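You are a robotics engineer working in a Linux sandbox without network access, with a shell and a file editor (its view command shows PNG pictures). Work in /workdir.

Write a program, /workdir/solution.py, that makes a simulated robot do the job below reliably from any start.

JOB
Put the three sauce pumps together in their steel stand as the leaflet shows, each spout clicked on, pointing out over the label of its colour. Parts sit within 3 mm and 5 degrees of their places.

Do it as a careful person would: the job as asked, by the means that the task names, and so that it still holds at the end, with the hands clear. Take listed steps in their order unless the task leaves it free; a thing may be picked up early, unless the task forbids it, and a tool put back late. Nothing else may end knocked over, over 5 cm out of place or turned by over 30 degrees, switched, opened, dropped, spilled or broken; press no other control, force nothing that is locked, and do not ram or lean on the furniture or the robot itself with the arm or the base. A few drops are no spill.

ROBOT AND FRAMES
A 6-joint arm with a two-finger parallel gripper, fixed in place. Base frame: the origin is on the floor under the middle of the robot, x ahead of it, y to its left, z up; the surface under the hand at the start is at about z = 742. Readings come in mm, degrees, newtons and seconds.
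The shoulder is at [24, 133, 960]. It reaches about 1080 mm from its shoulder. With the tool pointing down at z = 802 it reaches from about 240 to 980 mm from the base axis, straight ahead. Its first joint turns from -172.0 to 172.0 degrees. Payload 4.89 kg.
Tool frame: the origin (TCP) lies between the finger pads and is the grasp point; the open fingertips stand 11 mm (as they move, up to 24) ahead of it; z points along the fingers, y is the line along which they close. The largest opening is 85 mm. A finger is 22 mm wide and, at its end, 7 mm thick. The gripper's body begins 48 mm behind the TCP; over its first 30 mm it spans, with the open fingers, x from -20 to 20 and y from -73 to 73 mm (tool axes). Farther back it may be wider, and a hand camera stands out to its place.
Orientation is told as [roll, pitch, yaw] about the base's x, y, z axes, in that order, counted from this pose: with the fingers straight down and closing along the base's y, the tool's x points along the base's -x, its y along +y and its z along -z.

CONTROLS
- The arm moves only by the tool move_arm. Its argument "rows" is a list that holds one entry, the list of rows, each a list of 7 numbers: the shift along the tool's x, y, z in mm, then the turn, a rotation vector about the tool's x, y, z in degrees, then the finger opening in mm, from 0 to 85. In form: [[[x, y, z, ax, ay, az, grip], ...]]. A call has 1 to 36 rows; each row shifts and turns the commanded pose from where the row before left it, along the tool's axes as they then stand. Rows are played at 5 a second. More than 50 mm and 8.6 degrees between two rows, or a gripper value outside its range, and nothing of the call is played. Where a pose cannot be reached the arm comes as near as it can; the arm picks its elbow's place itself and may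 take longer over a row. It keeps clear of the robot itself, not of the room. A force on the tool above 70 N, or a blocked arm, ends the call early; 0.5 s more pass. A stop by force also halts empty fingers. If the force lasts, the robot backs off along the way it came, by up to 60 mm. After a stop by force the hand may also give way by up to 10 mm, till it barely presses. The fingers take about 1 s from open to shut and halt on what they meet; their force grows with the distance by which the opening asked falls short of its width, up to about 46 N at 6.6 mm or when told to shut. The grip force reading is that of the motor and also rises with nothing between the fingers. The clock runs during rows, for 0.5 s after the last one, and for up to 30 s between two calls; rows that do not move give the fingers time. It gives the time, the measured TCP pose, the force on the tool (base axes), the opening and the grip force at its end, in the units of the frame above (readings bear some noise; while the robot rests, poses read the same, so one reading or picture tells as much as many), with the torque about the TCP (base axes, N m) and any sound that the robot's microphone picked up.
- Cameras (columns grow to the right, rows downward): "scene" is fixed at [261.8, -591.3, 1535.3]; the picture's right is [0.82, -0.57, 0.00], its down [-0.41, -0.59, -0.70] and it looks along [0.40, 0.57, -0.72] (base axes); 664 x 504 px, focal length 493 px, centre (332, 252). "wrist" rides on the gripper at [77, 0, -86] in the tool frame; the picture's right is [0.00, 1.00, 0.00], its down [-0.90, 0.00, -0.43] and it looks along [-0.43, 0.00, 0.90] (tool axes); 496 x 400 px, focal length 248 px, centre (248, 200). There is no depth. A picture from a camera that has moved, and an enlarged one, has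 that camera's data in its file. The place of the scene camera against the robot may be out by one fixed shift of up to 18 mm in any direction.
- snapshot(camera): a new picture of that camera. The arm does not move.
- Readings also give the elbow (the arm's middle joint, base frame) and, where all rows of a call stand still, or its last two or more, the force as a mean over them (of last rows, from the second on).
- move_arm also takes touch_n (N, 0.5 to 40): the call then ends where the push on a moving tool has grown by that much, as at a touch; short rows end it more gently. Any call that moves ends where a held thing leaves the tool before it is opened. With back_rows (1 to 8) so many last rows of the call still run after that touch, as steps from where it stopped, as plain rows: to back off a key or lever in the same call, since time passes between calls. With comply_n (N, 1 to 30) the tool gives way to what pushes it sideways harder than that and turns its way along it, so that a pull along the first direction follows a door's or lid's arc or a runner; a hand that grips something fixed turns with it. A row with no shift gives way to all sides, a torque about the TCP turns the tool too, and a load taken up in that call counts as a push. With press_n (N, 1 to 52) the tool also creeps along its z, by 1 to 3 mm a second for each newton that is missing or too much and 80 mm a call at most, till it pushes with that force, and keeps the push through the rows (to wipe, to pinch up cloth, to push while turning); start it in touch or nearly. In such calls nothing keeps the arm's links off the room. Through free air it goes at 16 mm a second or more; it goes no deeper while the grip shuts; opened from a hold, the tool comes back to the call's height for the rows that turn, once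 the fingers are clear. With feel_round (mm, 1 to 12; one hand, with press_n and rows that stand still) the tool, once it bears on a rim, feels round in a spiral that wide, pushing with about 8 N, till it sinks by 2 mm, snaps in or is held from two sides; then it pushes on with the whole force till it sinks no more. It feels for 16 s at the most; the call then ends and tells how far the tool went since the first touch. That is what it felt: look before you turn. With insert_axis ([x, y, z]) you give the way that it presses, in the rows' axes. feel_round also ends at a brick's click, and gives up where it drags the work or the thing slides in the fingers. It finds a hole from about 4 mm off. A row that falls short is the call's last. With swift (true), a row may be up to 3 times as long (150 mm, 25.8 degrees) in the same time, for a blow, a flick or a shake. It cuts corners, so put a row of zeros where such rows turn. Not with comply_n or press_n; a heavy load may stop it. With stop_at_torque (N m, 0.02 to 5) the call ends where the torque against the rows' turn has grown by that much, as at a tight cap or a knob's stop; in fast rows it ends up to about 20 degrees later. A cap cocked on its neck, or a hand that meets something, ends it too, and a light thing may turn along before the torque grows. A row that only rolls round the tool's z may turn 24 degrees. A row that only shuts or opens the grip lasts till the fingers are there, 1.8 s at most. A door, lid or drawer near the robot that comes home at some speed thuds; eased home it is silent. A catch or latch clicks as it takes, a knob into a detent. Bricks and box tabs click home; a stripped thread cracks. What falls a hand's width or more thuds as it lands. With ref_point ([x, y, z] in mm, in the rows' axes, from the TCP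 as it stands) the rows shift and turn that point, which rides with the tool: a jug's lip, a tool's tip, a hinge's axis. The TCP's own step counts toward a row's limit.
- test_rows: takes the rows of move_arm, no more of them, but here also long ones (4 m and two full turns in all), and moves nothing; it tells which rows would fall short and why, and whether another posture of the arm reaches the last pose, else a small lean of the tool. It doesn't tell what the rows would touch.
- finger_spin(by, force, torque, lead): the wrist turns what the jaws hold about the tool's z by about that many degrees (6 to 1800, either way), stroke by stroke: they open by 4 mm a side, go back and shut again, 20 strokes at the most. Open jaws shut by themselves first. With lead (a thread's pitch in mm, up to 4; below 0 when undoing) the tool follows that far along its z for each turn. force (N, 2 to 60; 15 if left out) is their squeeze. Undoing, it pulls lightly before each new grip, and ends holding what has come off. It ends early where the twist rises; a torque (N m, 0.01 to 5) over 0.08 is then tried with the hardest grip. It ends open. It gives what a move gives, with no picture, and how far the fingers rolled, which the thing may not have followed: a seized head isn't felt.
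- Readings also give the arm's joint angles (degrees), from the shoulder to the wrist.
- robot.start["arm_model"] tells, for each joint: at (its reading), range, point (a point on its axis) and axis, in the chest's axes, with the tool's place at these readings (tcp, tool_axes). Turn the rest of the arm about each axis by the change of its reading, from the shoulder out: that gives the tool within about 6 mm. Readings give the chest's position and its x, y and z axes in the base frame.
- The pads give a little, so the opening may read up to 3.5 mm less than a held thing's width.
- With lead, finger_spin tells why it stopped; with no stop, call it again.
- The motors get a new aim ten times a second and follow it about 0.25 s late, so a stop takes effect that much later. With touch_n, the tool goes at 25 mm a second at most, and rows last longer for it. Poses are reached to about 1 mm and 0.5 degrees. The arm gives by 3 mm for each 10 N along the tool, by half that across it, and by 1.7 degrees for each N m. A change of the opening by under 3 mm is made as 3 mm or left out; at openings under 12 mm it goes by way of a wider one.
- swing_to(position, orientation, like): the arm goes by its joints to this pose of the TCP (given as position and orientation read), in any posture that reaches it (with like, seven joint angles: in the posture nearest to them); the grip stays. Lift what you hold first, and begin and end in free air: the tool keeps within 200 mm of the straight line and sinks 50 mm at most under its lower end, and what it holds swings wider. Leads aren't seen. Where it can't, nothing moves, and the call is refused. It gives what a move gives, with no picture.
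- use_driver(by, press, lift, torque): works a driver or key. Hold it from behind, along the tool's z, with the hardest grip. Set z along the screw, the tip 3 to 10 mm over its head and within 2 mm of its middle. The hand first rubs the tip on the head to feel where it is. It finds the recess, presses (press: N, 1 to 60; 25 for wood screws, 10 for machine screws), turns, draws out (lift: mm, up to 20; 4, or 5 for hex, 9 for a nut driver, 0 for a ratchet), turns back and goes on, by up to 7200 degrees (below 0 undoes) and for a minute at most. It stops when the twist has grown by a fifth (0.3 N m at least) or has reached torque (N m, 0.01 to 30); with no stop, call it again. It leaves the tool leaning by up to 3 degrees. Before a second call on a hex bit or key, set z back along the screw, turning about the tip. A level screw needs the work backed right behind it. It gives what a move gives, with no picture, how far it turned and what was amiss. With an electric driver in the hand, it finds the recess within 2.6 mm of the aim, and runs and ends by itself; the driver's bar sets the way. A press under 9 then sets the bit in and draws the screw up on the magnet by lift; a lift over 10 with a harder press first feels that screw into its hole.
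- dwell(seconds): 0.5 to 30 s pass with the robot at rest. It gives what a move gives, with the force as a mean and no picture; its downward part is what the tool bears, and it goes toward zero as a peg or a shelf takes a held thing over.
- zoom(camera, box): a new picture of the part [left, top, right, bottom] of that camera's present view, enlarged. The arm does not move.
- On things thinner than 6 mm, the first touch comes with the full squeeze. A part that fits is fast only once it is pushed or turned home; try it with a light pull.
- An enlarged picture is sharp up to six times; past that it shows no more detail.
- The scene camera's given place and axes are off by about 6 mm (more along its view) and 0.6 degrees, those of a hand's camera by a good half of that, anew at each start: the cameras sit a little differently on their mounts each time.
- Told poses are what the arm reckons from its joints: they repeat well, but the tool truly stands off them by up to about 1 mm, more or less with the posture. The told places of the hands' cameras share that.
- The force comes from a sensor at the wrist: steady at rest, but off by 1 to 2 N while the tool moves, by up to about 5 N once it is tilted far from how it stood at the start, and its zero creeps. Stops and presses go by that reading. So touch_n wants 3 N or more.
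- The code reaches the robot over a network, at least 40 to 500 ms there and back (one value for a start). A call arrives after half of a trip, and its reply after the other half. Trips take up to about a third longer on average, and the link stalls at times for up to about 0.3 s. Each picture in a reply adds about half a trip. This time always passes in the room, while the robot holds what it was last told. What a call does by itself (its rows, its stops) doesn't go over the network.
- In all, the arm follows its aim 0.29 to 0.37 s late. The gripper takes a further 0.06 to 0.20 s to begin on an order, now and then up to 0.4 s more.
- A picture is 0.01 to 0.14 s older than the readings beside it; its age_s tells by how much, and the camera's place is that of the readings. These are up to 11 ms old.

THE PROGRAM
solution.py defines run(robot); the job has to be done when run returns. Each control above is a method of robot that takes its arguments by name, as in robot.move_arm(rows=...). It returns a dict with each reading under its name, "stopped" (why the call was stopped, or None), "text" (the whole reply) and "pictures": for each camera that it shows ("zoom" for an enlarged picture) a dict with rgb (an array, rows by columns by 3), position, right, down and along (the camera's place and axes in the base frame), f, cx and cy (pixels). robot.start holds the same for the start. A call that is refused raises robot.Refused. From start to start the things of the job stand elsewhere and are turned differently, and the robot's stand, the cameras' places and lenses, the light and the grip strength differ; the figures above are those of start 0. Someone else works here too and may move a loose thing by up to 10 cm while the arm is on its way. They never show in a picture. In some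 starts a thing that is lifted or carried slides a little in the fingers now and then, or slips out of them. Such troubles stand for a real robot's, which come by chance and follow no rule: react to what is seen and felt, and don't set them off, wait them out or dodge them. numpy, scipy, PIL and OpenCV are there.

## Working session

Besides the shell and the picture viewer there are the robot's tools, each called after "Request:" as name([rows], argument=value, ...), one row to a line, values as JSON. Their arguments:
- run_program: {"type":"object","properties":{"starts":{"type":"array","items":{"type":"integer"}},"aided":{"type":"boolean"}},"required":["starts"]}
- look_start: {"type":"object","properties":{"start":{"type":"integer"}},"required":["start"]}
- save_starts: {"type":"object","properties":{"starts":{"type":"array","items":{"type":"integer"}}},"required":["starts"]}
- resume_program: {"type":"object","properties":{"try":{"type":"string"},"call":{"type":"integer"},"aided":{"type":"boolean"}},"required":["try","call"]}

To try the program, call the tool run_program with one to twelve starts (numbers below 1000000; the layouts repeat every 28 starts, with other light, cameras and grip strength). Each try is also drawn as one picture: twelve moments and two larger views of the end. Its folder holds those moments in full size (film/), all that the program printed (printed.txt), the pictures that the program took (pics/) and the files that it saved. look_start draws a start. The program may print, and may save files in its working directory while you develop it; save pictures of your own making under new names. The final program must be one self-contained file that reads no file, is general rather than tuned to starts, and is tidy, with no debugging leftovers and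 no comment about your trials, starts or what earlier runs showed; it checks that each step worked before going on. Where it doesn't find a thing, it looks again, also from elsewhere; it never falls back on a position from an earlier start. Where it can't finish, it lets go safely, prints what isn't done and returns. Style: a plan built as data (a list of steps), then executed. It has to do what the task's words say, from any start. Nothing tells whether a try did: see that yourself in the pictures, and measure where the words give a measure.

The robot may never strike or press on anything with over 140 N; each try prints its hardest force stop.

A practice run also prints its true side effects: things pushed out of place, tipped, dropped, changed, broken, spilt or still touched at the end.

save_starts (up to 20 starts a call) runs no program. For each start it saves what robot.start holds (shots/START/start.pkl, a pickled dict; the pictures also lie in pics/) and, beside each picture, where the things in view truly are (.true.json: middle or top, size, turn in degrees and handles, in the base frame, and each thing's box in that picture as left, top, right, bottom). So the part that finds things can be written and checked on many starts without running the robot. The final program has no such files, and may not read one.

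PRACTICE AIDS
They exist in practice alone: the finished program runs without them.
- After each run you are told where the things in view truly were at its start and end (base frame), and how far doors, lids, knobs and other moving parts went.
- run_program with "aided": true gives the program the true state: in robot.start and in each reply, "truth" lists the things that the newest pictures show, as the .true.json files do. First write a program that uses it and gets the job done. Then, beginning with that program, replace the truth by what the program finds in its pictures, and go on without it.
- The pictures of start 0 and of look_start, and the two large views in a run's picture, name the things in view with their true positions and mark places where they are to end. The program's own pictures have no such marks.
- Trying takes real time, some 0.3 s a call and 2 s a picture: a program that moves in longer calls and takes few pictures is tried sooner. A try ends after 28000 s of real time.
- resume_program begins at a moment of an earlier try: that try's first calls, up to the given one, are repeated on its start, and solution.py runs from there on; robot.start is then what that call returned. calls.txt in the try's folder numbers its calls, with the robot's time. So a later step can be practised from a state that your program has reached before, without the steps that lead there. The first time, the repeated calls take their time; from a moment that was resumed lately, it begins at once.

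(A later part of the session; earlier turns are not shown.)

```bash
cd /workdir && cat src/c_vision.py src/d_arm.py
```

```text
# ---------------------------------------------------------------- seeing

class Picture:
    """A picture, its camera, and what of the hand was in front of it."""

    def __init__(self, data, mount=pose(), hand=None):
        self.told = pose(*data["position"])
        axes = np.array([data["right"], data["down"], data["along"]], float).T
        self.told[:3, :3] = Rotation.from_matrix(axes).as_matrix()
        self.T = self.told @ mount
        self.f, self.middle = data["f"], np.array([data["cx"], data["cy"]]) - 0.5
        self.hand = hand
        self.rgb = np.asarray(data["rgb"], np.float32)
        self.size = np.array(self.rgb.shape[1::-1])
        self.smooth = cv2.GaussianBlur(self.rgb, (0, 0), 0.8)
        self.slopes = [cv2.Sobel(self.smooth, cv2.CV_32F, dx, 1 - dx, scale=0.125) for dx in (1, 0)]
        strength = norm(np.dstack(self.slopes), axis=2)
        self.noise = max(0.35, float(np.percentile(strength[self.smooth.max(2) < 245], 30)))

    def local(self, points):
        return (points - self.T[:3, 3]) @ self.T[:3, :3]

    def pixels(self, points):
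        q = self.local(points)
        return self.middle + self.f * q[..., :2] / np.maximum(q[..., 2:], 1.0)

    def sees(self, points, others=()):
        """Which points lie in the picture, hidden neither by the hand nor by other bodies."""
        uv = self.pixels(points)
        seen = ((uv > 3) & (uv < self.size - 4)).all(1)
        eye = self.T[:3, 3]
        for shape, T in [*others, *([self.hand] if self.hand else [])]:
            rays, to_body = unit(points - eye), apply(T, shape.centre) - eye
            near = seen & (norm(np.cross(rays, to_body), axis=1) < shape.radius)
            if near.any():
                back = inv(T)
                seen[near] = ~shape.hides(apply(back, points[near]), apply(back, eye))
        return seen

    def colours(self, points, others=()):
        """The colours at those of the points that show."""
        uv = np.round(self.pixels(points[self.sees(points, others)])).astype(int)
        return self.smooth[uv[:, 1], uv[:, 0]]

    def edge_field(self, corner, shape, cell):
        """Edge directions (as doubled angles) on a level grid laid from a pose, and its coverage."""
        step = cell / 2
        x, y = np.meshgrid(*((np.arange(2 * n) - 0.5) * step for n in shape[::-1]))
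        points = apply(corner, np.dstack([x, y, 0 * x]))
        uv = self.pixels(points).astype(np.float32)
        stride = step * self.f / max(self.T[2, 3] - corner[2, 3], 30)
        source = cv2.GaussianBlur(self.smooth, (0, 0), 0.4 * stride) if stride > 1.5 else self.smooth
        flat = cv2.remap(source, uv, None, cv2.INTER_LINEAR, borderMode=cv2.BORDER_REPLICATE)
        gx, gy = (cv2.Sobel(flat, cv2.CV_32F, dx, 1 - dx, scale=0.125) for dx in (1, 0))
        xx, yy, xy = (np.einsum("ijk,ijk->ij", a, b) for a, b in ((gx, gx), (gy, gy), (gx, gy)))
        floor = (2.5 * self.noise * min(stride, 1.0)) ** 2
        weight = 1 / (0.6 * (xx + yy) + 0.6 * cv2.GaussianBlur(xx + yy, (0, 0), 3) + floor)
        directions = np.dstack([(xx - yy) * weight, 2 * xy * weight])
        coarse = points[4::8, 4::8]
        covered = self.sees(coarse.reshape(-1, 3)).reshape(coarse.shape[:2]).astype(np.float32)
        covered = cv2.resize(cv2.erode(covered, np.ones((2, 2))), shape[::-1])
        return cv2.resize(directions, shape[::-1], interpolation=cv2.INTER_AREA), covered

    def misfit(self, points, directions, reach):
        """Match model edge points to picture edges up to about reach (mm) away.

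        Gives each point's offset in mm, its edge strength (0 to 1), and the direction
        in space in which moving the point makes the offset grow.
        """
        uv, q = self.pixels(points), self.local(points)
        along = unit(self.pixels(points + 0.1 * directions) - uv)
        across = np.c_[-along[:, 1], along[:, 0]]
        scale = self.f / q[:, 2]
        width = np.maximum(reach * scale, 1.2)
        steps = np.arange(-np.ceil(1.6 * width.max()) - 1, np.ceil(1.6 * width.max()) + 1.5)
        line = uv[:, None] + across[:, None] * steps[:, None]
        gx, gy = (sum(cv2.remap(g, (line + k * along[:, None]).astype(np.float32), None, cv2.INTER_CUBIC,
                                borderMode=cv2.BORDER_REPLICATE) for k in (-1.5, 0, 1.5)) / 3
                  for g in self.slopes)
        normal, tangent = (norm(gx * d[:, 0, None, None] + gy * d[:, 1, None, None], axis=2)
                           for d in (across, along))
        a, b, c = normal[:, :-2], normal[:, 1:-1], normal[:, 2:]
        offset = steps[1:-1] + 0.5 * (a - c) / np.minimum(a - 2 * b + c, -1e-6)
        clear = np.maximum(b - 1.5 * tangent[:, 1:-1], 0) * ((b >= a) & (b >= c)) / self.noise
        best = np.argmax(np.sqrt(clear) * np.exp(-0.5 * (offset / width[:, None]) ** 2), 1)
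        row = np.arange(len(points))
        strength = np.clip((clear[row, best] - 1.0) / 2.0, 0, 1)
        outward = np.c_[across, -(across * q[:, :2]).sum(1) / q[:, 2]] @ self.T[:3, :3].T
        return np.where(strength > 0, -offset[row, best] / scale, 0), strength, outward, scale


def matches(picture, shape, T, others, reach):
    """Weighted edge matches of a shape in a picture, or None where it is out of view."""
    points, directions = shape.seen_from(apply(inv(T), picture.T[:3, 3]))
    points, directions = apply(T, points), directions @ T[:3, :3].T
    seen = picture.sees(points, others)
    if seen.sum() < 12:
        return None
    points = points[seen]
    offset, strength, outward, scale = picture.misfit(points, directions[seen], reach)
    blur = 0.15 + 0.4 / scale
    weight = strength / (1 + (offset / (0.4 * reach + blur)) ** 2) ** 2 / blur ** 2 / 8
    support = strength / (1 + (offset / (1.6 * blur)) ** 4)
    return points, offset, outward, weight, support


def leverage(frame, points, outward):
    """How the offsets change with a small twist given in a frame."""
    arm, push = apply(inv(frame), points), outward @ frame[:3, :3]
    return np.c_[push, np.radians(np.cross(arm, push))]


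def fit(shape, T, pictures, slack, others=(), frame=None, start=np.zeros(6), reach=(3, 2, 1.2, 0.7, 0.5)):
    """Fit a shape's edges to pictures; gives its pose and the share of its edges that show.

    slack is how far it may be expected to shift along and turn about the axes of frame.
    """
    frame = pose(*apply(T, shape.centre)) if frame is None else frame
    stiffness, v, support = 1 / np.square(slack), np.array(start, float), []
    for r in (*reach, reach[-1]):
        now = frame @ twist(v) @ inv(frame) @ T
        H, g, support = np.diag(stiffness), stiffness * v, []
        for picture in pictures:
            found = matches(picture, shape, now, others, r)
            if found:
                points, offset, outward, weight, shown = found
                J = leverage(frame @ pose(*v[:3]), points, outward)
                H, g = H + J.T @ (J * weight[:, None]), g + J.T @ (offset * weight)
                support.append(shown)
        v -= np.linalg.solve(H, g)
    support = np.concatenate(support) if support else np.zeros(1)
    return frame @ twist(v) @ inv(frame) @ T, support.sum() / (len(support) + 10)


@lru_cache(maxsize=None)
def stencil(kind, rest, yaw, cell):
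    """What edge_field gives round a thing that rests so, turned by yaw."""
    T = kind.resting(rest, yaw)
    points, directions = kind.shape.seen_from(apply(inv(T), [0.01, 0.02, 5000]))
    points, directions = apply(T, points), directions @ T[:3, :3].T
    half = int(kind.shape.radius / cell) + 3
    image = np.zeros((2 * half + 1, 2 * half + 1, 2 * len(rest.levels)), np.float32)
    angle = 2 * np.arctan2(directions[:, 0], -directions[:, 1])
    u, v = np.round(points[:, :2] / cell + half).astype(int).T
    count = 0
    for k, level in enumerate(rest.levels):
        near = (abs(points[:, 2] - level) < 4.5) & (abs(directions[:, 2]) < 0.4)
        np.add.at(image, (v[near], u[near], 2 * k), np.cos(angle[near]))
        np.add.at(image, (v[near], u[near], 2 * k + 1), np.sin(angle[near]))
        count += near.sum()
    return cv2.GaussianBlur(image, (0, 0), 0.6) / np.float32(count)


def spot(kind, rest, pictures, area, reach, cell=2.0):
    """Poses of a thing resting so, likeliest first, up to reach (x, y) from the pose area."""
    half = int(kind.shape.radius / cell) + 3
    nx, ny = (int(r / cell) for r in reach)
    shape, layers = (2 * (ny + half) + 1, 2 * (nx + half) + 1), []
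    for level in rest.levels:
        corner = area @ pose(-(nx + half) * cell, -(ny + half) * cell, level)
        fields = [p.edge_field(corner, shape, cell) for p in pictures]
        cover = np.maximum(sum(c for _, c in fields), 1.0 + 0.5 * (len(pictures) > 2))
        layers.append(sum(f * c[..., None] for f, c in fields) / cover[..., None])
    layers = np.dstack(layers).astype(np.float32)
    turns = int(np.radians(rest.period) * kind.shape.radius / cell / 2.2) + 1
    best, best_yaw = -1.0, 0.0
    for yaw in np.arange(turns) * rest.period / turns:
        score = cv2.matchTemplate(layers, stencil(kind, rest, yaw, cell), cv2.TM_CCORR)
        best, best_yaw = np.maximum(best, score), np.where(score > best, yaw, best_yaw)
    while best.max() > 0.05:
        v, u = np.unravel_index(np.argmax(best), best.shape)
        yield area @ kind.resting(rest, best_yaw[v, u], (u - nx) * cell, (v - ny) * cell)
        cv2.circle(best, (int(u), int(v)), int(10 / cell), -1.0, -1)


def find_mat(pictures, cell=8.0):
    """The pose of the blue mat, or None."""
    x, y = np.meshgrid(np.arange(-300, 1500, cell), np.arange(-1300, 1300, cell))
    points = np.dstack([x, y, np.full_like(x, TABLE_Z)])
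    votes, views = 0.0, 0.0
    for p in pictures:
        tint = np.log((p.smooth[..., 2] + 4) / (p.smooth[..., 0] + 4))
        blue = (tint > np.percentile(tint, 30) + 0.27) & (p.smooth[..., 2] < 1.3 * np.percentile(p.smooth, 70))
        uv = p.pixels(points).astype(np.float32)
        votes = votes + cv2.remap(np.float32(blue), uv, None, cv2.INTER_LINEAR)
        views = views + cv2.remap(np.ones(blue.shape, np.float32), uv, None, cv2.INTER_LINEAR)
    blue = np.float32(np.minimum(2 * votes / np.maximum(views, 1), 1) * (np.hypot(x, y) < 1150))
    near = np.dstack([*np.meshgrid(*[np.arange(-60, 61) * cell] * 2), np.full((121, 121), -0.5)])
    found = []
    for yaw in np.arange(-90, 90, 2.0):
        gap = MAT.shape.gap(apply(pose(yaw=-yaw), near.reshape(-1, 3))).reshape(121, 121)
        match = cv2.filter2D(blue, -1, np.float32(2.0 * (gap < 0) - (gap < 50)))
        _, score, _, (u, v) = cv2.minMaxLoc(match)
        found.append((score / (gap < 0).sum(), x[v, u], y[v, u], yaw))
    share, x, y, yaw = max(found)
    if share < 0.25:
        return None
    T = pose(x, y, TABLE_Z, yaw=heading([x, y]) + wrap(yaw - heading([x, y]), 180))
    return fit(MAT.shape, T, pictures, [15, 15, 0.5, 0.1, 0.1, 2], reach=(10, 7, 5, 3, 2))[0]


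def find_leaflet(pictures, mat):
    """The leaflet stands somewhere along the mat's far edge."""
    fits = [fit(LEAFLET.shape, mat @ pose(174, y), pictures, [0.1, 30, 0.1, 0.01, 0.01, 0.05],
                reach=(16, 10, 6, 4)) for y in range(-120, 61, 30)]
    return max(fits, key=lambda f: f[1])[0]


def calibrate(pictures, stand):
    """Fit the stand and the wrist camera's mounting error together; gives both, and the fit's score."""
    stiffness = 1 / np.square([3, 3, 5, 0.5, 0.5, 0.5, 10, 10, 0.03, 0.5, 0.5, 3])
    frame = pose(*stand[:2, 3], TABLE_Z + 50, yaw=heading(stand[:, 0]))

    def refine(v, reaches):
        for reach in reaches:
            H, g, support = np.diag(stiffness), stiffness * v, [np.zeros(10)]
            now = frame @ twist(v[6:]) @ pose(z=-50)
            for picture in pictures:
                picture.T = picture.told @ twist(v[:6])
                found = matches(picture, STAND.shape, now, (), reach)
                if found:
                    points, offset, outward, weight, shown = found
                    J = np.c_[-leverage(picture.T, points, outward), leverage(frame, points, outward)]
                    H, g = H + J.T @ (J * weight[:, None]), g + J.T @ (offset * weight)
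                    support.append(shown)
            v = v - np.linalg.solve(H, g)
        return v, np.concatenate(support).mean()

    rough = [refine(np.r_[0, 0, depth, 0, 0, 0, x, y, 0, 0, 0, 0], (6, 4, 3, 2, 2))
             for depth, x, y in itertools.product((0, -8, 8), (0, -8, 8), (0, -6, 6, -12, 12))]
    v, score = refine(max(rough, key=lambda r: r[1])[0], (2, 1.2, 0.8, 0.5, 0.5, 0.5))
    return twist(v[:6]), frame @ twist(v[6:]) @ pose(z=-50), score


def painted(kind, T, pictures, others=()):
    """The name of the colour that a thing shows; None where that rules out its kind."""
    if not kind.paint:
        return ""
    colours = np.vstack([p.colours(apply(T, kind.paint), others) for p in pictures])
    if len(colours) == 0:
        return None
    red, green, blue = np.median(colours, axis=0)
    if kind is LID:
        return "" if max(red, green, blue) < 110 and blue < 1.3 * red + 6 else None
    if red < 1.35 * blue + 8:
        return None
    hue = 60 * (green - blue) / (red - blue)
    return min(HUES, key=lambda name: abs(HUES[name] - hue))


def read_labels(pictures, stand):
    """The stand's pose with its labels toward -y, and their colours by bay; or None."""
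    def facing(view):
        return -unit(apply(inv(view[1]), view[0].T[:3, 3]) - [0, -66, 25])[1]

    patch = np.array(list(itertools.product(range(-28, 29, 7), [-66.5], (15, 20, 30, 35))))
    views = sorted(itertools.product(pictures, (stand, stand @ pose(yaw=180))), key=facing, reverse=True)
    for picture, T in (view for view in views if facing(view) > 0.2):
        samples = [picture.colours(apply(T, patch + [x, 0, 0])) for x in BAYS]
        if min(map(len, samples)) >= 10:
            red, green, blue = np.array([np.median(s, axis=0) for s in samples]).T + 5
            reddest, yellowest = np.argmax(red / green), np.argmax(green / blue)
            if reddest != yellowest and min((red / green)[reddest], (green / blue)[yellowest]) > 1.45:
                return T, [{reddest: "red", yellowest: "yellow"}.get(bay, "brown") for bay in range(3)]
    return None


# ---------------------------------------------------------------- the arm

DOWN = pose(pitch=180)
CAMERA = pose(77, 0, -86) @ pose(pitch=-25.5) @ pose(yaw=90)
SHOULDER = np.array([60.0, 0.0, 960.0])
UPPER_ARM, FOREARM, SIDESTEP, WRIST, FLANGE = 425.0, 392.0, 134.0, 100.0, 242.0
ROOMY = 20.0
GIVE = 0.3


@dataclass
class Posture:
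    bearing: float
    roll: float
    span: float
    links: np.ndarray


def posture(T):
    """How the arm stands for a tool pose, or None where it can't."""
    centre = T[:3, 3] - FLANGE * T[:3, 2]
    radius = norm((centre - SHOULDER)[:2])
    if radius < 225 or T[2, 2] > -0.3:
        return None
    bearing = heading(centre - SHOULDER) - np.degrees(np.arcsin(SIDESTEP / radius))
    left = pose(yaw=bearing)[:3, 1]
    outward = unit(np.cross(T[:3, 2], left))
    wrist = centre - WRIST * outward - SIDESTEP * left
    span, roll = norm(wrist - SHOULDER), heading([-outward @ T[:3, 0], outward @ T[:3, 1]])
    if not 150 < span < UPPER_ARM + FOREARM - 6 or abs(roll) > 168:
        return None
    ahead = (wrist - SHOULDER) / span
    along = (span ** 2 + UPPER_ARM ** 2 - FOREARM ** 2) / (2 * span)
    elbow = SHOULDER + along * ahead + np.sqrt(UPPER_ARM ** 2 - along ** 2) * np.cross(ahead, left)
    corner = wrist + SIDESTEP * left
    links = np.vstack([np.linspace(elbow, wrist, 6), wrist - 20 * left, (wrist + corner) / 2, corner, centre])
    return Posture(bearing, roll, span, links)


def clearance(movers, obstacles, limit=ROOMY):
    """The least distance between two groups of bodies, up to limit."""
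    for (a, Ta), (b, Tb) in itertools.product(movers, obstacles):
        relative = inv(Tb) @ Ta
        if b.nearest(apply(relative, [a.centre]), a.radius + limit) < a.radius + limit:
            limit = b.nearest(apply(relative, a.hull), limit)
            limit = a.nearest(apply(inv(relative), b.hull), limit)
    return limit


def room_for(T, opening, obstacles, load=None):
    """The clearance of arm, hand and load at a tool pose; below 0 where the arm can't be."""
    arm = posture(T)
    if arm is None:
        return -100.0
    movers = [(hand_shape(opening), T)] + ([(load[0], T @ load[1])] if load else [])
    least = min(shape.nearest(apply(inv(at), arm.links), 65 + ROOMY) for shape, at in obstacles) - 65
    return clearance(movers, obstacles, least)


def between(A, B, step, turn=8.0):
    """Poses along the straight way from A to B, turning the way round that the wrist allows."""
    yaw_a, yaw_b = heading(A[:, 1]), heading(B[:, 1])
    a, b = posture(A), posture(B)
    expected = (b.bearing - b.roll) - (a.bearing - a.roll) if a and b else 0.0
    swing = expected + wrap(yaw_b - yaw_a - expected)
    lean = untwist(inv(A) @ pose(yaw=-swing) @ B)[3:]
    n = int(max(norm(B[:3, 3] - A[:3, 3]) / step, (abs(swing) + norm(lean)) / turn)) + 1
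    poses = []
    for s in np.arange(1, n + 1) / n:
        poses.append(pose(yaw=s * swing) @ A @ twist(np.r_[0, 0, 0, s * lean]))
        poses[-1][:3, 3] = (1 - s) * A[:3, 3] + s * B[:3, 3]
    return poses


def overhead(T, z, inward):
    """T lifted to the height z, and drawn toward the base by inward or as far as reach demands."""
    toward = unit((SHOULDER - T[:3, 3]) * [1, 1, 0])
    for d in range(inward, inward + 300, 15):
        lifted = pose(*(d * toward + (z - T[2, 3]) * UP)) @ T
        if posture(lifted):
            break
    return lifted


def route(start, goal, opening, obstacles, load=None):
    """Waypoints of a clear way to goal, or None."""
    @lru_cache(maxsize=None)
    def room(key):
        return room_for(np.frombuffer(key).reshape(4, 4), opening, obstacles, load)

    def clear(A, B, need):
        return all(room(T.tobytes()) >= need for T in between(A, B, 15.0 if need < ROOMY - 2 else 30.0))

    at_start, at_goal = room(start.tobytes()) - 1, room(goal.tobytes()) - 1
    if at_goal < 0:
        return None
    far = norm(goal[:3, 3] - start[:3, 3]) > 60
    if clear(start, goal, max(min(at_start, at_goal), (ROOMY - 1) * far)):
        return [goal]
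    for rise, inward in sorted(itertools.product(range(0, 330, 30), (0, 70, 160)), key=sum):
        z = max(start[2, 3], goal[2, 3]) + rise
        a, b = overhead(start, z, inward), overhead(goal, z, inward)
        if (min(room(a.tobytes()), room(b.tobytes())) >= ROOMY - 1 and clear(a, b, ROOMY - 1)
                and clear(start, a, min(at_start, 4)) and clear(b, goal, min(at_goal, 4))):
            return [a, b, goal]
    return None


def looking_at(point, distance, yaw, slant):
    """The tool pose from which the wrist camera looks at a point, slant degrees off the plumb."""
    return pose(*point, yaw=yaw) @ pose(pitch=-slant) @ DOWN @ pose(z=-distance, yaw=90) @ inv(CAMERA)


class Arm:
    """The robot's controls, by poses. held is the part in the fingers, hold how it lies there."""

    def __init__(self, robot):
        self.robot, self.mount, self.grip, self.heard = robot, pose(), 85, ""
        self.held, self.hold = None, None
        self.note(robot.start)

    @property
    def in_hand(self):
        return self.T @ self.hold.H

    def note(self, reply):
        self.T = pose(*reply["position"], *reply["orientation"]) @ DOWN
        self.opening, self.force = reply["opening"], np.array(reply["ft_force"])
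        self.stopped = reply["stopped"]
        self.heard += "".join(line for line in reply["text"].splitlines() if line.startswith("heard"))

    def play(self, rows, **options):
        for first in range(0, len(rows), 36):
            self.note(self.robot.move_arm(rows=[[[*map(float, row), float(self.grip)]
                                                 for row in rows[first:first + 36]]], **options))
            if self.held and self.opening < self.grip + 1.5:
                raise Dropped(f"the {self.held.name} slipped out of the fingers")
            if self.stopped:
                return False
        return True

    def move(self, *waypoints, step=45.0, **options):
        """Go through the waypoints; tells whether the arm got there without being stopped."""
        poses = [self.T]
        for goal in waypoints:
            poses += between(poses[-1], goal, step)
        poses += [poses[-1]] * 2
        return self.play([untwist(inv(a) @ b) for a, b in zip(poses, poses[1:])], **options)

    def fingers(self, opening):
        self.grip = int(np.clip(opening, 0, 85))
        self.play([np.zeros(6)])

    def picture(self, points=None):
        """A wrist picture; enlarged round points, if they are given."""
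        if points is None:
            data = self.robot.snapshot(camera="wrist")["pictures"]["wrist"]
        else:
            lens = self.robot.start["pictures"]["wrist"]
            size = np.array(lens["rgb"].shape[1::-1])
            seen = apply(inv(self.T @ CAMERA), points)
            uv = size / 2 + lens["f"] * seen[:, :2] / seen[:, 2:]
            half = size / 2 * np.clip(((np.ptp(uv, axis=0) + 24) / size).max(), 0.4, 1)
            middle = np.clip((uv.min(0) + uv.max(0)) / 2, half, size - half)
            window = [int(round(n)) for n in (*(middle - half), *(middle + half))]
            data = self.robot.zoom(camera="wrist", box=window)["pictures"]["zoom"]
        return Picture(data, self.mount, (hand_shape(round(self.opening)), self.T))

    def scene(self):
        return Picture(self.robot.snapshot(camera="scene")["pictures"]["scene"])
```

```bash
cd /workdir && cat src/e_bench.py src/f_grips.py
```

```text
# ---------------------------------------------------------------- the bench

TABLE = Shape([box(-1500, 1500, -1500, 1500, -50, 0, shows=False)], mesh=3000), pose(z=TABLE_Z)
CLUTTER = Shape([box(-420, 370, -560, 550, 0, 115, shows=False)], mesh=50)
FAINT, LIKELY, SURE = 0.2, 0.33, 0.4


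def level(T):
    """The pose on the table under T, turned as T is."""
    return pose(*T[:2, 3], TABLE_Z, yaw=heading(T[:, 0]))


def apart(A, B, kind):
    """How far two poses of a thing differ, in mm and degrees, up to its symmetry."""
    D = inv(A) @ B
    spin = abs(wrap(heading(D[:, 0]), kind.period)) if kind.period else 0.0
    return norm(apply(D, kind.shape.centre) - kind.shape.centre), max(tilt(D), spin)


class Bench:
    """What stands where, and the looking that keeps it up to date."""

    def __init__(self, arm):
        self.arm, self.mat, self.fixed, self.labels = arm, None, [], []
        self.stand, self.drainer = Thing(STAND), Thing(DRAINER)
        self.loose = [Thing(kind, colour=colour if kind is SPOUT else "") for kind in STACK for colour in HUES]
        self.stacks = [[] for _ in BAYS]
        self.overview, self.sweeps = [], itertools.cycle([(0, 400), (45, 350), (-60, 380)])

    @property
    def things(self):
        return [self.stand, self.drainer, *self.loose, *sum(self.stacks, [])]

    def bodies(self, *without):
        """Everything that is known to stand about, but for some things and the held part."""
        return self.fixed + [t.body for t in self.things if t.T is not None and t not in (*without, self.arm.held)]

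    def travel(self, goal):
        """Go to a tool pose by a clear way; tells whether there is one."""
        arm = self.arm
        load = (arm.held.kind.shape, arm.hold.H) if arm.held else None
        way = route(arm.T, goal, round(arm.opening), [TABLE, *self.bodies()], load)
        if way and not arm.move(*way):
            raise Trouble("the arm was stopped on its way")
        return bool(way)

    def view(self, point, distance, yaw=None, slants=(10, 25, 40, 55)):
        """A list with the wrist picture of a point, from the first place that the arm can get to."""
        yaw = heading(point) - 12 if yaw is None else yaw
        for farther, aside, slant in itertools.product((0, 60, 120), (0, 30, -30), slants):
            T = looking_at(point, distance + farther, yaw + aside, slant)
            if room_for(T, round(self.arm.opening), self.bodies()) >= ROOMY - 1 and self.travel(T):
                return [self.arm.picture()]
        return []

    def sweep(self):
        """Pictures of the whole bench, each time from other places."""
        shift, distance = next(self.sweeps)
        spots = [(-150, y) for y in (-300, -80, 140, 340)] + [(130, y) for y in (350, 140, -100, -330)]
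        return [picture for x, y in spots
                for picture in self.view(apply(self.mat, [x + shift, y + shift, 0]), distance)]

    def find_room(self):
        """Find the mat, and with it the walls. All on the bench counts as an obstacle for now."""
        arm, pictures = self.arm, [self.arm.scene()]
        for turn in (-30, 60, -30):
            self.mat = find_mat(pictures)
            if self.mat is not None:
                self.fixed = [(ROOM, self.mat), *[(LEAFLET.shape, self.mat @ pose(174, y)) for y in (-160, 100)],
                              (CLUTTER, self.mat)]
                return
            arm.move(pose(z=30, yaw=turn) @ arm.T, touch_n=10)
            pictures += [arm.scene(), arm.picture()]
        raise Trouble("the mat isn't to be seen")

    def find_stand(self):
        """Find the stand and read its labels; the wrist camera is calibrated on it."""
        self.stand.lost, self.overview = True, self.sweep()
        mat = find_mat(self.overview)
        self.mat = self.mat if mat is None else level(mat)
        self.fixed = [(ROOM, self.mat), (LEAFLET.shape, find_leaflet(self.overview, self.mat)), (CLUTTER, self.mat)]
        self.discover([STAND], self.overview, least=FAINT)
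        if self.stand.lost:
            raise Trouble("the stand isn't to be seen")
        close = []
        for turn, slants in ((90, (38, 28)), (180, (12, 25)), (270, (38, 28)), (0, (12, 25))):
            close += self.view(self.stand.centre, 290, heading(self.stand.T[:, 0]) + turn, slants)
        mount, T, score = calibrate(close, self.stand.T)
        print("   stand", round(self.stand.score, 2), round(score, 2), len(close), np.round(untwist(mount), 1))
        if len(close) < 2 or score < 0.58:
            raise Trouble("the stand isn't to be made out")
        self.overview += close
        for picture in self.overview:
            picture.T = picture.told @ mount
        labels = read_labels(self.overview, T)
        if not labels:
            raise Trouble("the labels can't be read")
        self.arm.mount, (self.stand.T, self.labels) = mount, labels

    def find_parts(self):
        """Find the loose parts; from then on the arm may come down among them."""
        for again in (False, True, True):
            if any(t.lost for t in self.things):
                pictures = self.sweep() if again else self.overview
                self.discover([DRAINER], pictures)
                self.discover(STACK, pictures)
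                print("   parts", [(t.name, round(float(t.score), 2)) for t in self.things])
        self.fixed = self.fixed[:2]

    def examine(self, thing, T, pictures):
        """A thing of this one's kind as it fits the pictures near the pose T."""
        others = self.bodies(thing, *[t for t in self.things if t.lost or t.kind is DRAINER])
        frame = pose(*apply(T, thing.kind.shape.centre * [1, 1, 0]))
        T, score = fit(thing.kind.shape, T, pictures, [4, 4, 0.15, 0.5, 0.5, 6], others, frame,
                       reach=(4, 3, 2, 1.2, 0.8) if self.labels else (6, 4, 3))
        return Thing(thing.kind, T, score, painted(thing.kind, T, pictures, others))

    def vacant(self, kind, T):
        """Whether such a thing can be there, on this bench and in no other thing's place."""
        centre = apply(T, kind.shape.centre)
        there = apply(inv(self.mat), centre)[:2]
        bodies = self.fixed[:2] + [t.body for t in self.things if not t.lost]
        return ((there > BENCH_LOW) & (there < BENCH_HIGH)).all() and all(
            shape.gap(apply(inv(at), [centre]))[0] > 4 for shape, at in bodies)

    def guesses(self, kind, pictures, area, reach):
        if kind is PLUNGER and not self.drainer.lost:
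            yield from (self.drainer.T @ pose(31, y, 4) for y in (-62, 0, 62))
        for rest in kind.rests:
            spots = spot(kind, rest, pictures, area, reach, 2.0 + 2 * (kind.shape.radius > 100))
            yield from itertools.islice((T for T in itertools.islice(spots, 150) if self.vacant(kind, T)
                                         and painted(kind, T, pictures) is not None), 6)

    def discover(self, kinds, pictures, near=None, reach=140, least=LIKELY):
        """Look in pictures for the lost things of these kinds, near a point or on the whole bench."""
        if near is None:
            area, reach = self.mat @ pose(*(BENCH_LOW + BENCH_HIGH) / 2), (BENCH_HIGH - BENCH_LOW) / 2
        else:
            area, reach = pose(*near[:2], TABLE_Z), (reach, reach)
        lost = [t for t in self.things if t.lost and t.kind in kinds]
        found = [self.examine(thing, T, pictures) for thing in {t.kind: t for t in lost}.values()
                 for T in self.guesses(thing.kind, pictures, area, reach)]
        for new in sorted(found, key=lambda t: -t.score):
            like = [t for t in lost if t.lost and t.kind is new.kind and t.colour == new.colour]
            if like and new.score > least and self.vacant(new.kind, new.T):
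                thing = min(like, key=lambda t: 1e3 if t.T is None else norm(t.centre - new.centre))
                self.put(thing, new.T)
                thing.score = new.score

    def put(self, thing, T):
        """Note a thing's new pose; what is in the stand goes along with it."""
        if thing is self.stand and self.labels:
            T = min(T, T @ pose(yaw=180), key=lambda A: -A[:, 0] @ thing.T[:, 0])
            for part in sum(self.stacks, []):
                part.T = T @ inv(thing.T) @ part.T
        thing.T, thing.lost = T, False

    def refresh(self, picture, *without):
        """Check the things that a picture shows well; gives those that are gone from it."""
        gone = []
        for thing in [self.stand, self.drainer, *self.loose]:
            if thing.lost or thing in without or norm(thing.centre - picture.T[:3, 3]) > 380:
                continue
            points = apply(thing.T, thing.kind.shape.seen_from(apply(inv(thing.T), picture.T[:3, 3]))[0])
            if picture.sees(points, self.bodies(thing, self.drainer)).mean() > 0.7:
                new = self.examine(thing, thing.T, [picture])
                if new.score < FAINT:
                    print("GONE", thing.name, round(new.score, 2))
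                    thing.lost = True
                    gone.append(thing)
                elif new.score > SURE and (thing is not self.stand or apart(thing.T, new.T, STAND)[0] > 2):
                    self.put(thing, new.T)
        return gone

    def find_near(self, thing, pictures=()):
        """Look for a lost thing round its last place: in the pictures at hand, then from three sides."""
        near, pictures = np.r_[thing.centre[:2], TABLE_Z + 30], list(pictures)
        if pictures:
            self.discover([thing.kind], pictures, near)
        for turn in (0, 70, -70):
            if thing.lost:
                pictures += self.view(near, 330, heading(near) - 12 + turn)
                self.discover([thing.kind], pictures, near, 220)

    def find(self, thing):
        """Look for a lost thing round its last place, and then all over the bench."""
        if thing.T is not None:
            self.find_near(thing)
        for _ in range(2):
            if thing.lost:
                self.discover([thing.kind], self.sweep())
        if thing.lost:
            raise Trouble(f"a {thing.name} isn't to be seen")


# ---------------------------------------------------------------- choosing grips

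STAND_OFF, LIFT, HOVER = 70.0, 35.0, 22.0
REGRIP = 500.0


@dataclass(eq=False)
class Hold:
    """How a part lies in the fingers: H is its pose in the tool's frame."""
    H: np.ndarray
    grip: Grip
    cost: float

    @property
    def open(self):
        return round(self.grip.width + 14)


@dataclass(eq=False)
class Place:
    """Where a part lies or is to be put, the thing that bears it, and how deep it goes in."""
    T: np.ndarray
    support: Thing = None
    entry: float = 0.0
    cost: float = 0.0


@lru_cache(maxsize=None)
def holds(kind):
    """The ways of holding a part, up to its symmetry."""
    found = []
    for grip in kind.grips:
        tip = fingertip(grip.width)
        for turn, lean in itertools.product(grip.turns, grip.leans):
            tool = grip.at @ pose(yaw=turn) @ pose(pitch=-lean) @ DOWN @ pose(z=grip.depth - tip)
            tool = raised(tool, max(0, grip.floor - apply(tool, [[11, 0, tip], [-11, 0, tip]])[:, 2].min()))
            hold = Hold(inv(tool), grip, grip.cost + grip.seats * abs(lean) * (0.6 if lean > 0 else 0.9))
            if clearance([(hand_shape(hold.open), tool)], [(kind.walls or kind.shape, pose())]) > 0.5:
                found.append(hold)
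    return found


def alike(kind, T):
    """The poses in which a part lies just as at T."""
    return [T @ pose(yaw=yaw) for yaw in range(0, 360, int(kind.period) or 15)]


def turned_like(kind, T, model):
    """The pose in which a part lies just as at T, turned as nearly as can be like model."""
    spin = heading((inv(T) @ model)[:, 0])
    return T @ pose(yaw=spin - (wrap(spin, kind.period) if kind.period else 0))


def strain(tool):
    """How awkward a tool pose is for the arm."""
    arm = posture(tool)
    if arm is None or abs(arm.roll) > 162:
        return np.inf
    return 0.08 * abs(arm.roll) + max(0, arm.span - 785) + 0.3 * tilt(tool @ DOWN) + 100 * abs(tool[2, 1])


def access(tool, opening, rise, obstacles, beneath):
    """The cost of taking the hand to a tool pose, and from there back or up by rise."""
    poses = [tool, tool @ pose(z=-STAND_OFF), tool @ pose(z=-STAND_OFF / 2), raised(tool, rise)]
    cost, room = max(map(strain, poses)), ROOMY
    if cost == np.inf or clearance([(hand_shape(opening), tool)], beneath) < 1:
        return np.inf
    for T in poses:
        room = min(room, room_for(T, opening, obstacles))
        if room < 2:
            return np.inf
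    return cost + 0.25 * (ROOMY - room) ** 2


def cheapest(options, rough, exact):
    """The least exact cost and its option, trying the options in the order of a lower bound."""
    best, choice = np.inf, None
    for bound, option in sorted(((rough(o), o) for o in options), key=lambda pair: pair[0]):
        if bound >= best - 3:
            break
        cost = exact(option)
        if cost < best:
            best, choice = cost, option
    return best, choice


class Transfer:
    """The ways of taking a part from where it lies to a goal."""

    def __init__(self, bench, part, goal):
        self.bench, self.part, self.kind, self.goal = bench, part, part.kind, goal
        seated = norm((part.T - goal.T)[:2, 3]) < 10
        self.here = Place(part.T, goal.support, goal.entry) if seated else Place(part.T)

    def cost(self, place, hold, T):
        """The cost of having the hand on the part while that has the pose T at a place."""
        beneath = [TABLE] + ([place.support.body] if place.support else [])
        return access(T @ inv(hold.H), hold.open, max(LIFT, place.entry + HOVER),
                      self.bench.bodies(self.part, place.support), beneath)

    def at(self, place, hold):
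        """The least cost of having the hand on the part at a place, and the part's pose then."""
        return cheapest(alike(self.kind, place.T), lambda T: strain(T @ inv(hold.H)),
                        lambda T: self.cost(place, hold, T))

    def direct(self):
        """The cost and the hold of the best single move to the goal."""
        def rough(hold):
            return hold.cost + sum(min(strain(T @ inv(hold.H)) for T in alike(self.kind, place.T))
                                   for place in (self.here, self.goal))

        def exact(hold):
            taking = self.at(self.here, hold)[0]
            return taking if taking == np.inf else hold.cost + taking + self.at(self.goal, hold)[0]

        return cheapest([hold for hold in holds(self.kind) if hold.grip.seats], rough, exact)

    def stopovers(self):
        """For each of a few free spots on the table, the ways in which the part can be set down there."""
        points = apply(self.bench.mat, list(itertools.product(range(-330, 121, 30), range(-350, 421, 35), [8])))
        room = np.min([shape.gap(apply(inv(T), points)) for shape, T in self.bench.bodies(self.part)], axis=0)
        reach = norm((points - SHOULDER)[:, :2], axis=1)
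        rank = 4 * np.minimum(room, 150) - 2 * np.maximum(abs(reach - 560) - 120, 0)
        rank -= 0.2 * norm(points - self.part.centre, axis=1)
        spots = []
        for k in np.argsort(-rank):
            if room[k] > self.kind.shape.radius + 10 and all(norm(points[k] - p) > 80 for p in spots):
                spots.append(points[k])
        return [[Place(raised(self.kind.resting(rest, yaw, x, y), TABLE_Z), cost=REGRIP + rest.cost)
                 for rest in self.kind.rests for yaw in range(0, int(rest.period) or 1, 30)]
                for x, y, _ in spots[:4]]

    def first_move(self):
        """The hold and the place of the next move: to the goal, or to where the part can be regripped."""
        hold = self.direct()[1]
        if hold:
            return hold, self.goal
        options = holds(self.kind)
        gripping = np.array([hold.cost for hold in options])
        taking = gripping + [self.at(self.here, hold)[0] for hold in options]
        seating = np.array([self.at(self.goal, hold)[0] if hold.grip.seats else np.inf for hold in options])
        for stops in self.stopovers() if taking.min() < np.inf else ():
            there, onward = np.array([[self.at(stop, hold)[0] for hold in options] for stop in stops]), seating
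            for _ in range(3):
                from_stop = (there + gripping + onward).min(1) + [stop.cost for stop in stops]
                onward = np.minimum(seating, (there + from_stop[:, None]).min(0))
            total = taking + there + from_stop[:, None]
            if total.min() < np.inf:
                s, h = np.unravel_index(np.argmin(total), total.shape)
                return options[h], stops[s]
        return None, None
```

```bash
cd /workdir && cat src/g_work.py; cat wrap.py rec.py ed.py build.sh
```

```text
# ---------------------------------------------------------------- handling parts

JIGGLES = ((0, -1, 8), (1, 0, -8), (0, 1, 15), (-1, 0, -15), (0, -1.5, 22), (0, 1.5, -22))


class Worker:
    """Carries out the steps of the plan."""

    def __init__(self, robot):
        self.arm = Arm(robot)
        self.bench = Bench(self.arm)
        self.chosen = {}

    def place_of(self, kind, bay):
        T = self.bench.stand.T @ pose(BAYS[bay])
        for below in STACK[:STACK.index(kind) + 1]:
            T = T @ below.seat
        return Place(T, [self.bench.stand, *self.bench.stacks[bay]][STACK.index(kind)], kind.entry)

    def choose(self, kind, bay):
        """The part that was begun with for this bay, else the one that is easiest to take there."""
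        bench, place = self.bench, self.place_of(kind, bay)
        if (kind, bay) not in self.chosen:
            parts = [t for t in bench.loose if t.kind is kind and t.colour in ("", bench.labels[bay])]
            self.chosen[kind, bay] = min(parts, key=lambda t: (
                t.lost, t.lost or Transfer(bench, t, place).first_move()[0]))
        if self.chosen[kind, bay].lost:
            bench.find(self.chosen[kind, bay])
        return self.chosen[kind, bay]

    def approach(self, part, bay):
        """Bring the open hand over a part that is seen to be there; gives the hold and the next place."""
        arm, bench = self.arm, self.bench
        for _ in range(5):
            _, hold, place = Transfer(bench, part, self.place_of(part.kind, bay)).first_move()
            if hold is None:
                raise Trouble(f"there is no way to grip the {part.name}")
            before, arm.grip = part.T, hold.open
            if not bench.travel(part.T @ inv(hold.H) @ pose(z=-STAND_OFF)):
                raise Trouble(f"there is no way to the {part.name}")
            picture = arm.picture()
            gone = bench.refresh(picture, part)
            new = bench.examine(part, part.T, [picture])
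            print("   look", part.name, round(new.score, 2), np.round(untwist(inv(part.T) @ new.T), 1))
            if new.score > LIKELY:
                part.T = turned_like(part.kind, new.T, before)
            else:
                print("MOVED", part.name, round(new.score, 2))
                part.lost = True
                gone.append(part)
            for thing in gone:
                bench.find_near(thing, [picture])
            if part.lost:
                bench.find(part)
            if not gone and max(apart(before, part.T, part.kind)) < 6:
                if Transfer(bench, part, place).taking(part.T, hold) < np.inf:
                    return hold, place
        raise Trouble(f"the {part.name} doesn't stay where it is seen")

    def pick(self, part, hold):
        """Put the fingers round a part, see that it is still there, grip it and lift it."""
        arm = self.arm
        tool = part.T @ inv(hold.H)
        arm.move(tool @ pose(z=-STAND_OFF + 5))
        if not arm.move(tool, step=10, touch_n=6):
            raise Trouble(f"the fingers met something at the {part.name}")
        seen = self.bench.examine(part, part.T, [arm.picture()])
        print("   round", round(seen.score, 2), np.round(untwist(inv(part.T) @ seen.T), 1), end="")
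        if seen.score < FAINT or max(apart(part.T, seen.T, part.kind)) > 5:
            part.lost = True
            raise Trouble(f"the {part.name} isn't between the fingers")
        arm.fingers(hold.grip.width - part.kind.squeeze)
        print("   grip", arm.opening, np.round(untwist(inv(tool) @ arm.T), 1), arm.force)
        if not -3.6 < arm.opening - hold.grip.width < 2.5:
            raise Trouble(f"the fingers didn't close on the {part.name}")
        arm.held, arm.hold = part, Hold(inv(arm.T) @ part.T, hold.grip, hold.cost)
        if not arm.move(raised(arm.T, LIFT), step=8, touch_n=15):
            raise Trouble(f"the {part.name} is caught")

    def measure_hold(self, picture):
        """Find in a picture how the held part lies in the fingers."""
        arm, part = self.arm, self.arm.held
        pads = arm.T @ pose(z=fingertip(arm.opening) - PAD_DEPTH)

        def attempt(slide, swing):
            return fit(part.kind.shape, arm.in_hand, [picture], [3, 1, 3, 1, 5, 2], self.bench.bodies(), pads,
                       start=[0, 0, slide, 0, swing, 0])

        T, score = attempt(0, 0)
        if score < 0.6:
            T, score = max([(T, score)] + [attempt(slide, swing) for slide in (0, 5, 10)
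                                           for swing in (-16, -8, -4, 0, 4, 8, 16)], key=lambda f: f[1])
        change = untwist(inv(pads) @ T @ inv(arm.in_hand) @ pads)
        print("SLID " + part.name if abs(change).max() > 2.8 else "   hand", round(score, 2), np.round(change, 1))
        if score < LIKELY:
            raise Trouble(f"the {part.name} isn't to be made out in the fingers")
        arm.hold.H = inv(arm.T) @ T

    def measure_seat(self, picture, bay):
        """Fit the stand and the part that is to bear the held one; gives the pose of its seat."""
        arm, bench, kind = self.arm, self.bench, self.arm.held.kind
        for thing in [bench.stand] + bench.stacks[bay][-1:]:
            others = [(kind.shape, arm.in_hand), *bench.bodies(thing)]
            T, score = fit(thing.kind.shape, thing.T, [picture], [2, 2, 0.02, 0.01, 0.01, 0.3], others,
                           reach=(2.5, 1.8, 1.2, 0.7, 0.5))
            print("   support", thing.name, round(score, 2), np.round(untwist(inv(thing.T) @ T), 1)[[0, 1, 5]], end=";")
            if score > LIKELY:
                bench.put(thing, T)
            elif thing is bench.stand:
                print("\nSTAND GONE", score)
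                thing.lost = True
                bench.find(thing)
                break
        place = self.place_of(kind, bay)
        if bench.stacks[bay]:
            place.T[:2, 3] = (place.support.T @ kind.seat)[:2, 3]
        return turned_like(kind, place.T, arm.in_hand)

    def carry(self, place):
        """Bring the held part over a place; gives the pose that it is to have there."""
        arm = self.arm
        _, T = Transfer(self.bench, arm.held, place).putting(arm.hold, place)
        if T is None or not self.bench.travel(raised(T, place.entry + HOVER) @ inv(arm.hold.H)):
            raise Trouble(f"there is no way to the place of the {arm.held.name}")
        return T

    def lower(self, force, *poses):
        """Lower the held part through poses till it meets a force."""
        self.arm.move(*[T @ inv(self.arm.hold.H) for T in poses], step=4, touch_n=force)
        self.ease()

    def ease(self):
        """Take the weight of the arm off what it presses on."""
        if self.arm.force[2] > 4:
            self.arm.move(raised(self.arm.T, GIVE * self.arm.force[2]))

    def close_up(self, *points):
        return self.arm.picture(np.vstack([apply(self.arm.in_hand, self.arm.held.kind.shape.corners), *points]))

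    def line_up(self, bay):
        """Bring the held part right over its seat; gives its pose there."""
        arm, kind = self.arm, self.arm.held.kind
        T = self.carry(self.place_of(kind, bay))
        for _ in range(4):
            picture = self.close_up(apply(T, mouth(45, 45, 0, kind.entry)))
            self.measure_hold(picture)
            T = self.measure_seat(picture, bay)
            hover = raised(T, kind.entry + HOVER)
            off = max(apart(hover, arm.in_hand, kind))
            print(" off", round(off, 1))
            if off > 10:
                T = self.carry(self.place_of(kind, bay))
                continue
            arm.move(hover @ inv(arm.hold.H))
            if off < 3:
                return T
        raise Trouble(f"the {arm.held.name} can't be lined up")

    def insert(self, bay):
        """Put the held part into its seat, as far as the grip can push it."""
        arm, kind = self.arm, self.arm.held.kind
        for _ in range(3):
            T = self.line_up(bay)
            arm.heard = ""
            self.lower(8, raised(T, -5))
            short = (arm.in_hand - T)[2, 3]
            print("   lower", round(short, 1), arm.force, np.round((arm.in_hand - T)[:2, 3], 1))
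            if kind.push and short < kind.entry - 3:
                self.lower(30, raised(T, -9))
                print("   push", round((arm.in_hand - T)[2, 3], 1), arm.force, arm.heard)
                return
            for x, y, spin in JIGGLES:
                if short < 2.5 or short > kind.entry - 4:
                    break
                aside = T @ pose(x, y, yaw=spin * (kind.period == 0))
                arm.move(raised(aside, short + 2.5) @ inv(arm.hold.H))
                self.lower(8, raised(aside, short - 6), raised(T @ pose(yaw=spin * (kind.period == 0)), -5))
                short = (arm.in_hand - T)[2, 3]
                print("JIGGLE", kind.name, round(short, 1))
            if short < 2.5:
                return
            print("SHORT", kind.name, round(short, 1))
            arm.move(raised(arm.T, kind.entry + HOVER - short), step=10)
        raise Trouble(f"the {arm.held.name} doesn't go in")

    def set_down(self, place):
        T = self.carry(place)
        self.measure_hold(self.close_up())
        self.arm.move(raised(T, HOVER) @ inv(self.arm.hold.H))
        self.lower(5, raised(T, -6))

    def release(self):
        arm = self.arm
        arm.held.T, arm.held = arm.in_hand, None
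        arm.fingers(arm.hold.open)
        arm.move(arm.T @ pose(z=-STAND_OFF), step=15)

    def sits(self, part, bay):
        """Whether a part is seen in its place; notes its pose."""
        place = self.place_of(part.kind, bay).T
        part.T = turned_like(part.kind, part.T, place)
        pictures = [self.arm.picture(apply(place, part.kind.shape.corners))]
        for second in (False, True):
            if second:
                pictures += self.bench.view(part.centre, 200, slants=(45, 30))
            starts = [part.T] + [raised(place, z) for z in np.arange(0, part.kind.entry + 5, 5) if second]
            T, score = max((fit(part.kind.shape, T, pictures, [2, 2, 3, 1, 1, 2], self.bench.bodies(part))
                            for T in starts), key=lambda f: f[1])
            shift, turn = apart(place, T, part.kind)
            print("   sits", round(score, 2), np.round(untwist(inv(place) @ T), 1))
            part.lost = score < LIKELY
            part.T = part.T if part.lost else T
            if not part.lost and shift < 2.8 and turn < 4:
                part.T = pose(*(T - place)[:2, 3]) @ place
                return True
            print("NOT SITTING", part.name, round(score, 2), np.round(untwist(inv(place) @ T), 1))
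        return False

    def press(self, part):
        """Push a part home with the shut fingertips."""
        arm = self.arm
        top = apply(part.T, [0, 0, part.kind.shape.high[2]])
        tools = [pose(*top, yaw=yaw) @ DOWN @ pose(z=-fingertip(0)) for yaw in ALL_ROUND]
        _, tool = cheapest(tools, strain, lambda T: access(T, 0, LIFT, self.bench.bodies(part), [TABLE]))
        arm.fingers(0)
        if tool is None or not self.bench.travel(raised(tool, 25)):
            raise Trouble(f"there is no way to press the {part.name}")
        arm.move(raised(tool, -15), step=4, touch_n=8)
        print("   touch", np.round(untwist(inv(tool) @ arm.T), 1), arm.force, arm.heard)
        arm.play([np.zeros(6)] * 8, press_n=part.kind.push)
        print("   press", np.round(untwist(inv(tool) @ arm.T), 1)[:3], arm.force, arm.heard)
        self.ease()
        arm.move(raised(tool, 50), step=15)

    def fit_part(self, kind, bay):
        """Put a part of this kind in its place in a bay."""
        part = self.choose(kind, bay)
        for _ in range(4):
            hold, place = self.approach(part, bay)
            print("  ", part.name, np.round(part.centre), "lean", round(tilt(part.T @ inv(hold.H) @ DOWN)), "" if place.support else "STOPOVER")
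            self.pick(part, hold)
            if place.support:
                break
            self.set_down(place)
            self.release()
        else:
            raise Trouble(f"the {part.name} can't be gripped so that it goes in")
        self.insert(bay)
        self.release()
        for _ in range(2):
            if kind is SPOUT and "snap" not in self.arm.heard:
                self.press(part)
        if kind is SPOUT and "snap" not in self.arm.heard:
            raise Trouble(f"the {part.name} doesn't click")
        if not self.sits(part, bay):
            if kind is PLUNGER and not part.lost:
                self.press(part)
            if not (kind is PLUNGER and self.sits(part, bay)):
                raise Trouble(f"the {part.name} doesn't sit")
        self.bench.loose.remove(part)
        self.bench.stacks[bay].append(part)

    def put_aside(self):
        """Set the held part down on a free spot."""
        arm = self.arm
        arm.held.T = arm.in_hand
        transfer = Transfer(self.bench, arm.held, None)
        for point in transfer.free_spots():
            cost, place = cheapest(transfer.stopovers(point), lambda p: strain(p.T @ inv(arm.hold.H)),
                                   lambda p: transfer.putting(arm.hold, p)[0])
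            if place and self.bench.travel(raised(place.T, 2 * HOVER) @ inv(arm.hold.H)):
                break
        self.lower(5, raised(arm.in_hand, TABLE_Z - arm.in_hand[2, 3] - 20))
        self.release()

    def recover(self):
        """Get the hand empty and clear."""
        arm = self.arm
        try:
            if arm.held:
                arm.play([np.zeros(6)])
                self.put_aside()
                return
        except Trouble:
            if arm.opening < arm.grip + 1.5:
                arm.held.T, arm.held.lost, arm.held = arm.in_hand, True, None
                return
            self.lower(5, raised(arm.in_hand, TABLE_Z - arm.in_hand[2, 3] - 20))
            self.release()
            return
        if arm.opening > arm.grip + 1.5:
            arm.fingers(arm.opening + 12)
        arm.move(arm.T @ pose(z=-STAND_OFF), step=15)


# ---------------------------------------------------------------- the plan

def run(robot):
    worker = Worker(robot)
    b = worker.bench
    steps = [(b.find_room,), (b.find_stand,), (b.find_parts,)] + [(worker.fit_part, kind, bay) for kind in STACK for bay in range(3)]
    for action, *arguments in steps:
        for _ in range(4):
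            try:
                action(*arguments)
                break
            except Trouble as trouble:
                print("TROUBLE", trouble, (worker.arm.stopped or "")[:50], np.round(worker.arm.T[:3, 3]))
                worker.recover()
        else:
            return
    print("DONE")
import sys; sys.path.insert(0,'/workdir')
import sol, io, contextlib, traceback
from rec import Recorder
def run(robot):
    robot=Recorder(robot); out=io.StringIO()
    try:
        with contextlib.redirect_stdout(out): sol.run(robot)
    except Exception: out.write('CRASH '+traceback.format_exc()[-700:])
    finally:
        robot.save(); open('out.txt','w').write(out.getvalue())
        print('\n'.join(l[:200] for l in out.getvalue().split('\n') if not l.startswith('  ') and not l.startswith('['))[-900:])
import pickle, cv2, glob, numpy as np
def strip(r):
    if not isinstance(r,dict): return r
    r=dict(r)
    if 'pictures' in r: r['pictures']={k:{a:b for a,b in v.items() if a!='rgb'} for k,v in r['pictures'].items()}
    return r
class Recorder:
    def __init__(s,robot):
        s.robot=robot; s.start=robot.start; s.Refused=robot.Refused; s.log=[('start',{},strip(robot.start))]; s.truth=robot.start.get('truth')
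    def __getattr__(s,name):
        def call(**kw):
            r=getattr(s.robot,name)(**kw); s.log.append((name,kw,strip(r)))
            if isinstance(r,dict) and r.get('truth'): s.truth=r['truth']
            return r
        return call
    def save(s): pickle.dump(s.log,open('log.pkl','wb'))
def load(folder):
    log=pickle.load(open(folder+'/log.pkl','rb'))
    files={k:sorted(glob.glob(f'{folder}/pics/*_{k}.png'),key=lambda f:int(f.split('/')[-1].split('_')[0])) for k in ('wrist','scene','zoom')}
    for i,(n,kw,r) in enumerate(log):
        for k,v in r.get('pictures',{}).items():
            if files[k]: v['file']=files[k].pop(0); v['rgb']=cv2.imread(v['file'])[:,:,::-1]
    return log
class End(BaseException): pass
class Replay:
    class Refused(Exception): pass
    def __init__(s,folder,upto=10**9):
        s.log=load(folder); s.start=s.log[0][2]; s.i=0; s.upto=upto
    def __getattr__(s,name):
        def call(**kw):
            s.i+=1
            if s.i>=min(len(s.log),s.upto) or s.log[s.i][0]!=name: raise End(s.i,name)
            return s.log[s.i][2]
        return call
def sub(f,pairs):
    s=open('/workdir/src/'+f).read()
    for a,b in pairs:
        assert s.count(a)==1,(f,a,s.count(a))
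        s=s.replace(a,b)
    open('/workdir/src/'+f,'w').write(s)
def cut(f,a,b,new):
    s=open('/workdir/src/'+f).read()
    i=s.index(a); j=s.index(b,i) if b else len(s)
    open('/workdir/src/'+f,'w').write(s[:i]+new+s[j:])
cd /workdir; cat src/[a-z]_*.py > sol.py
```

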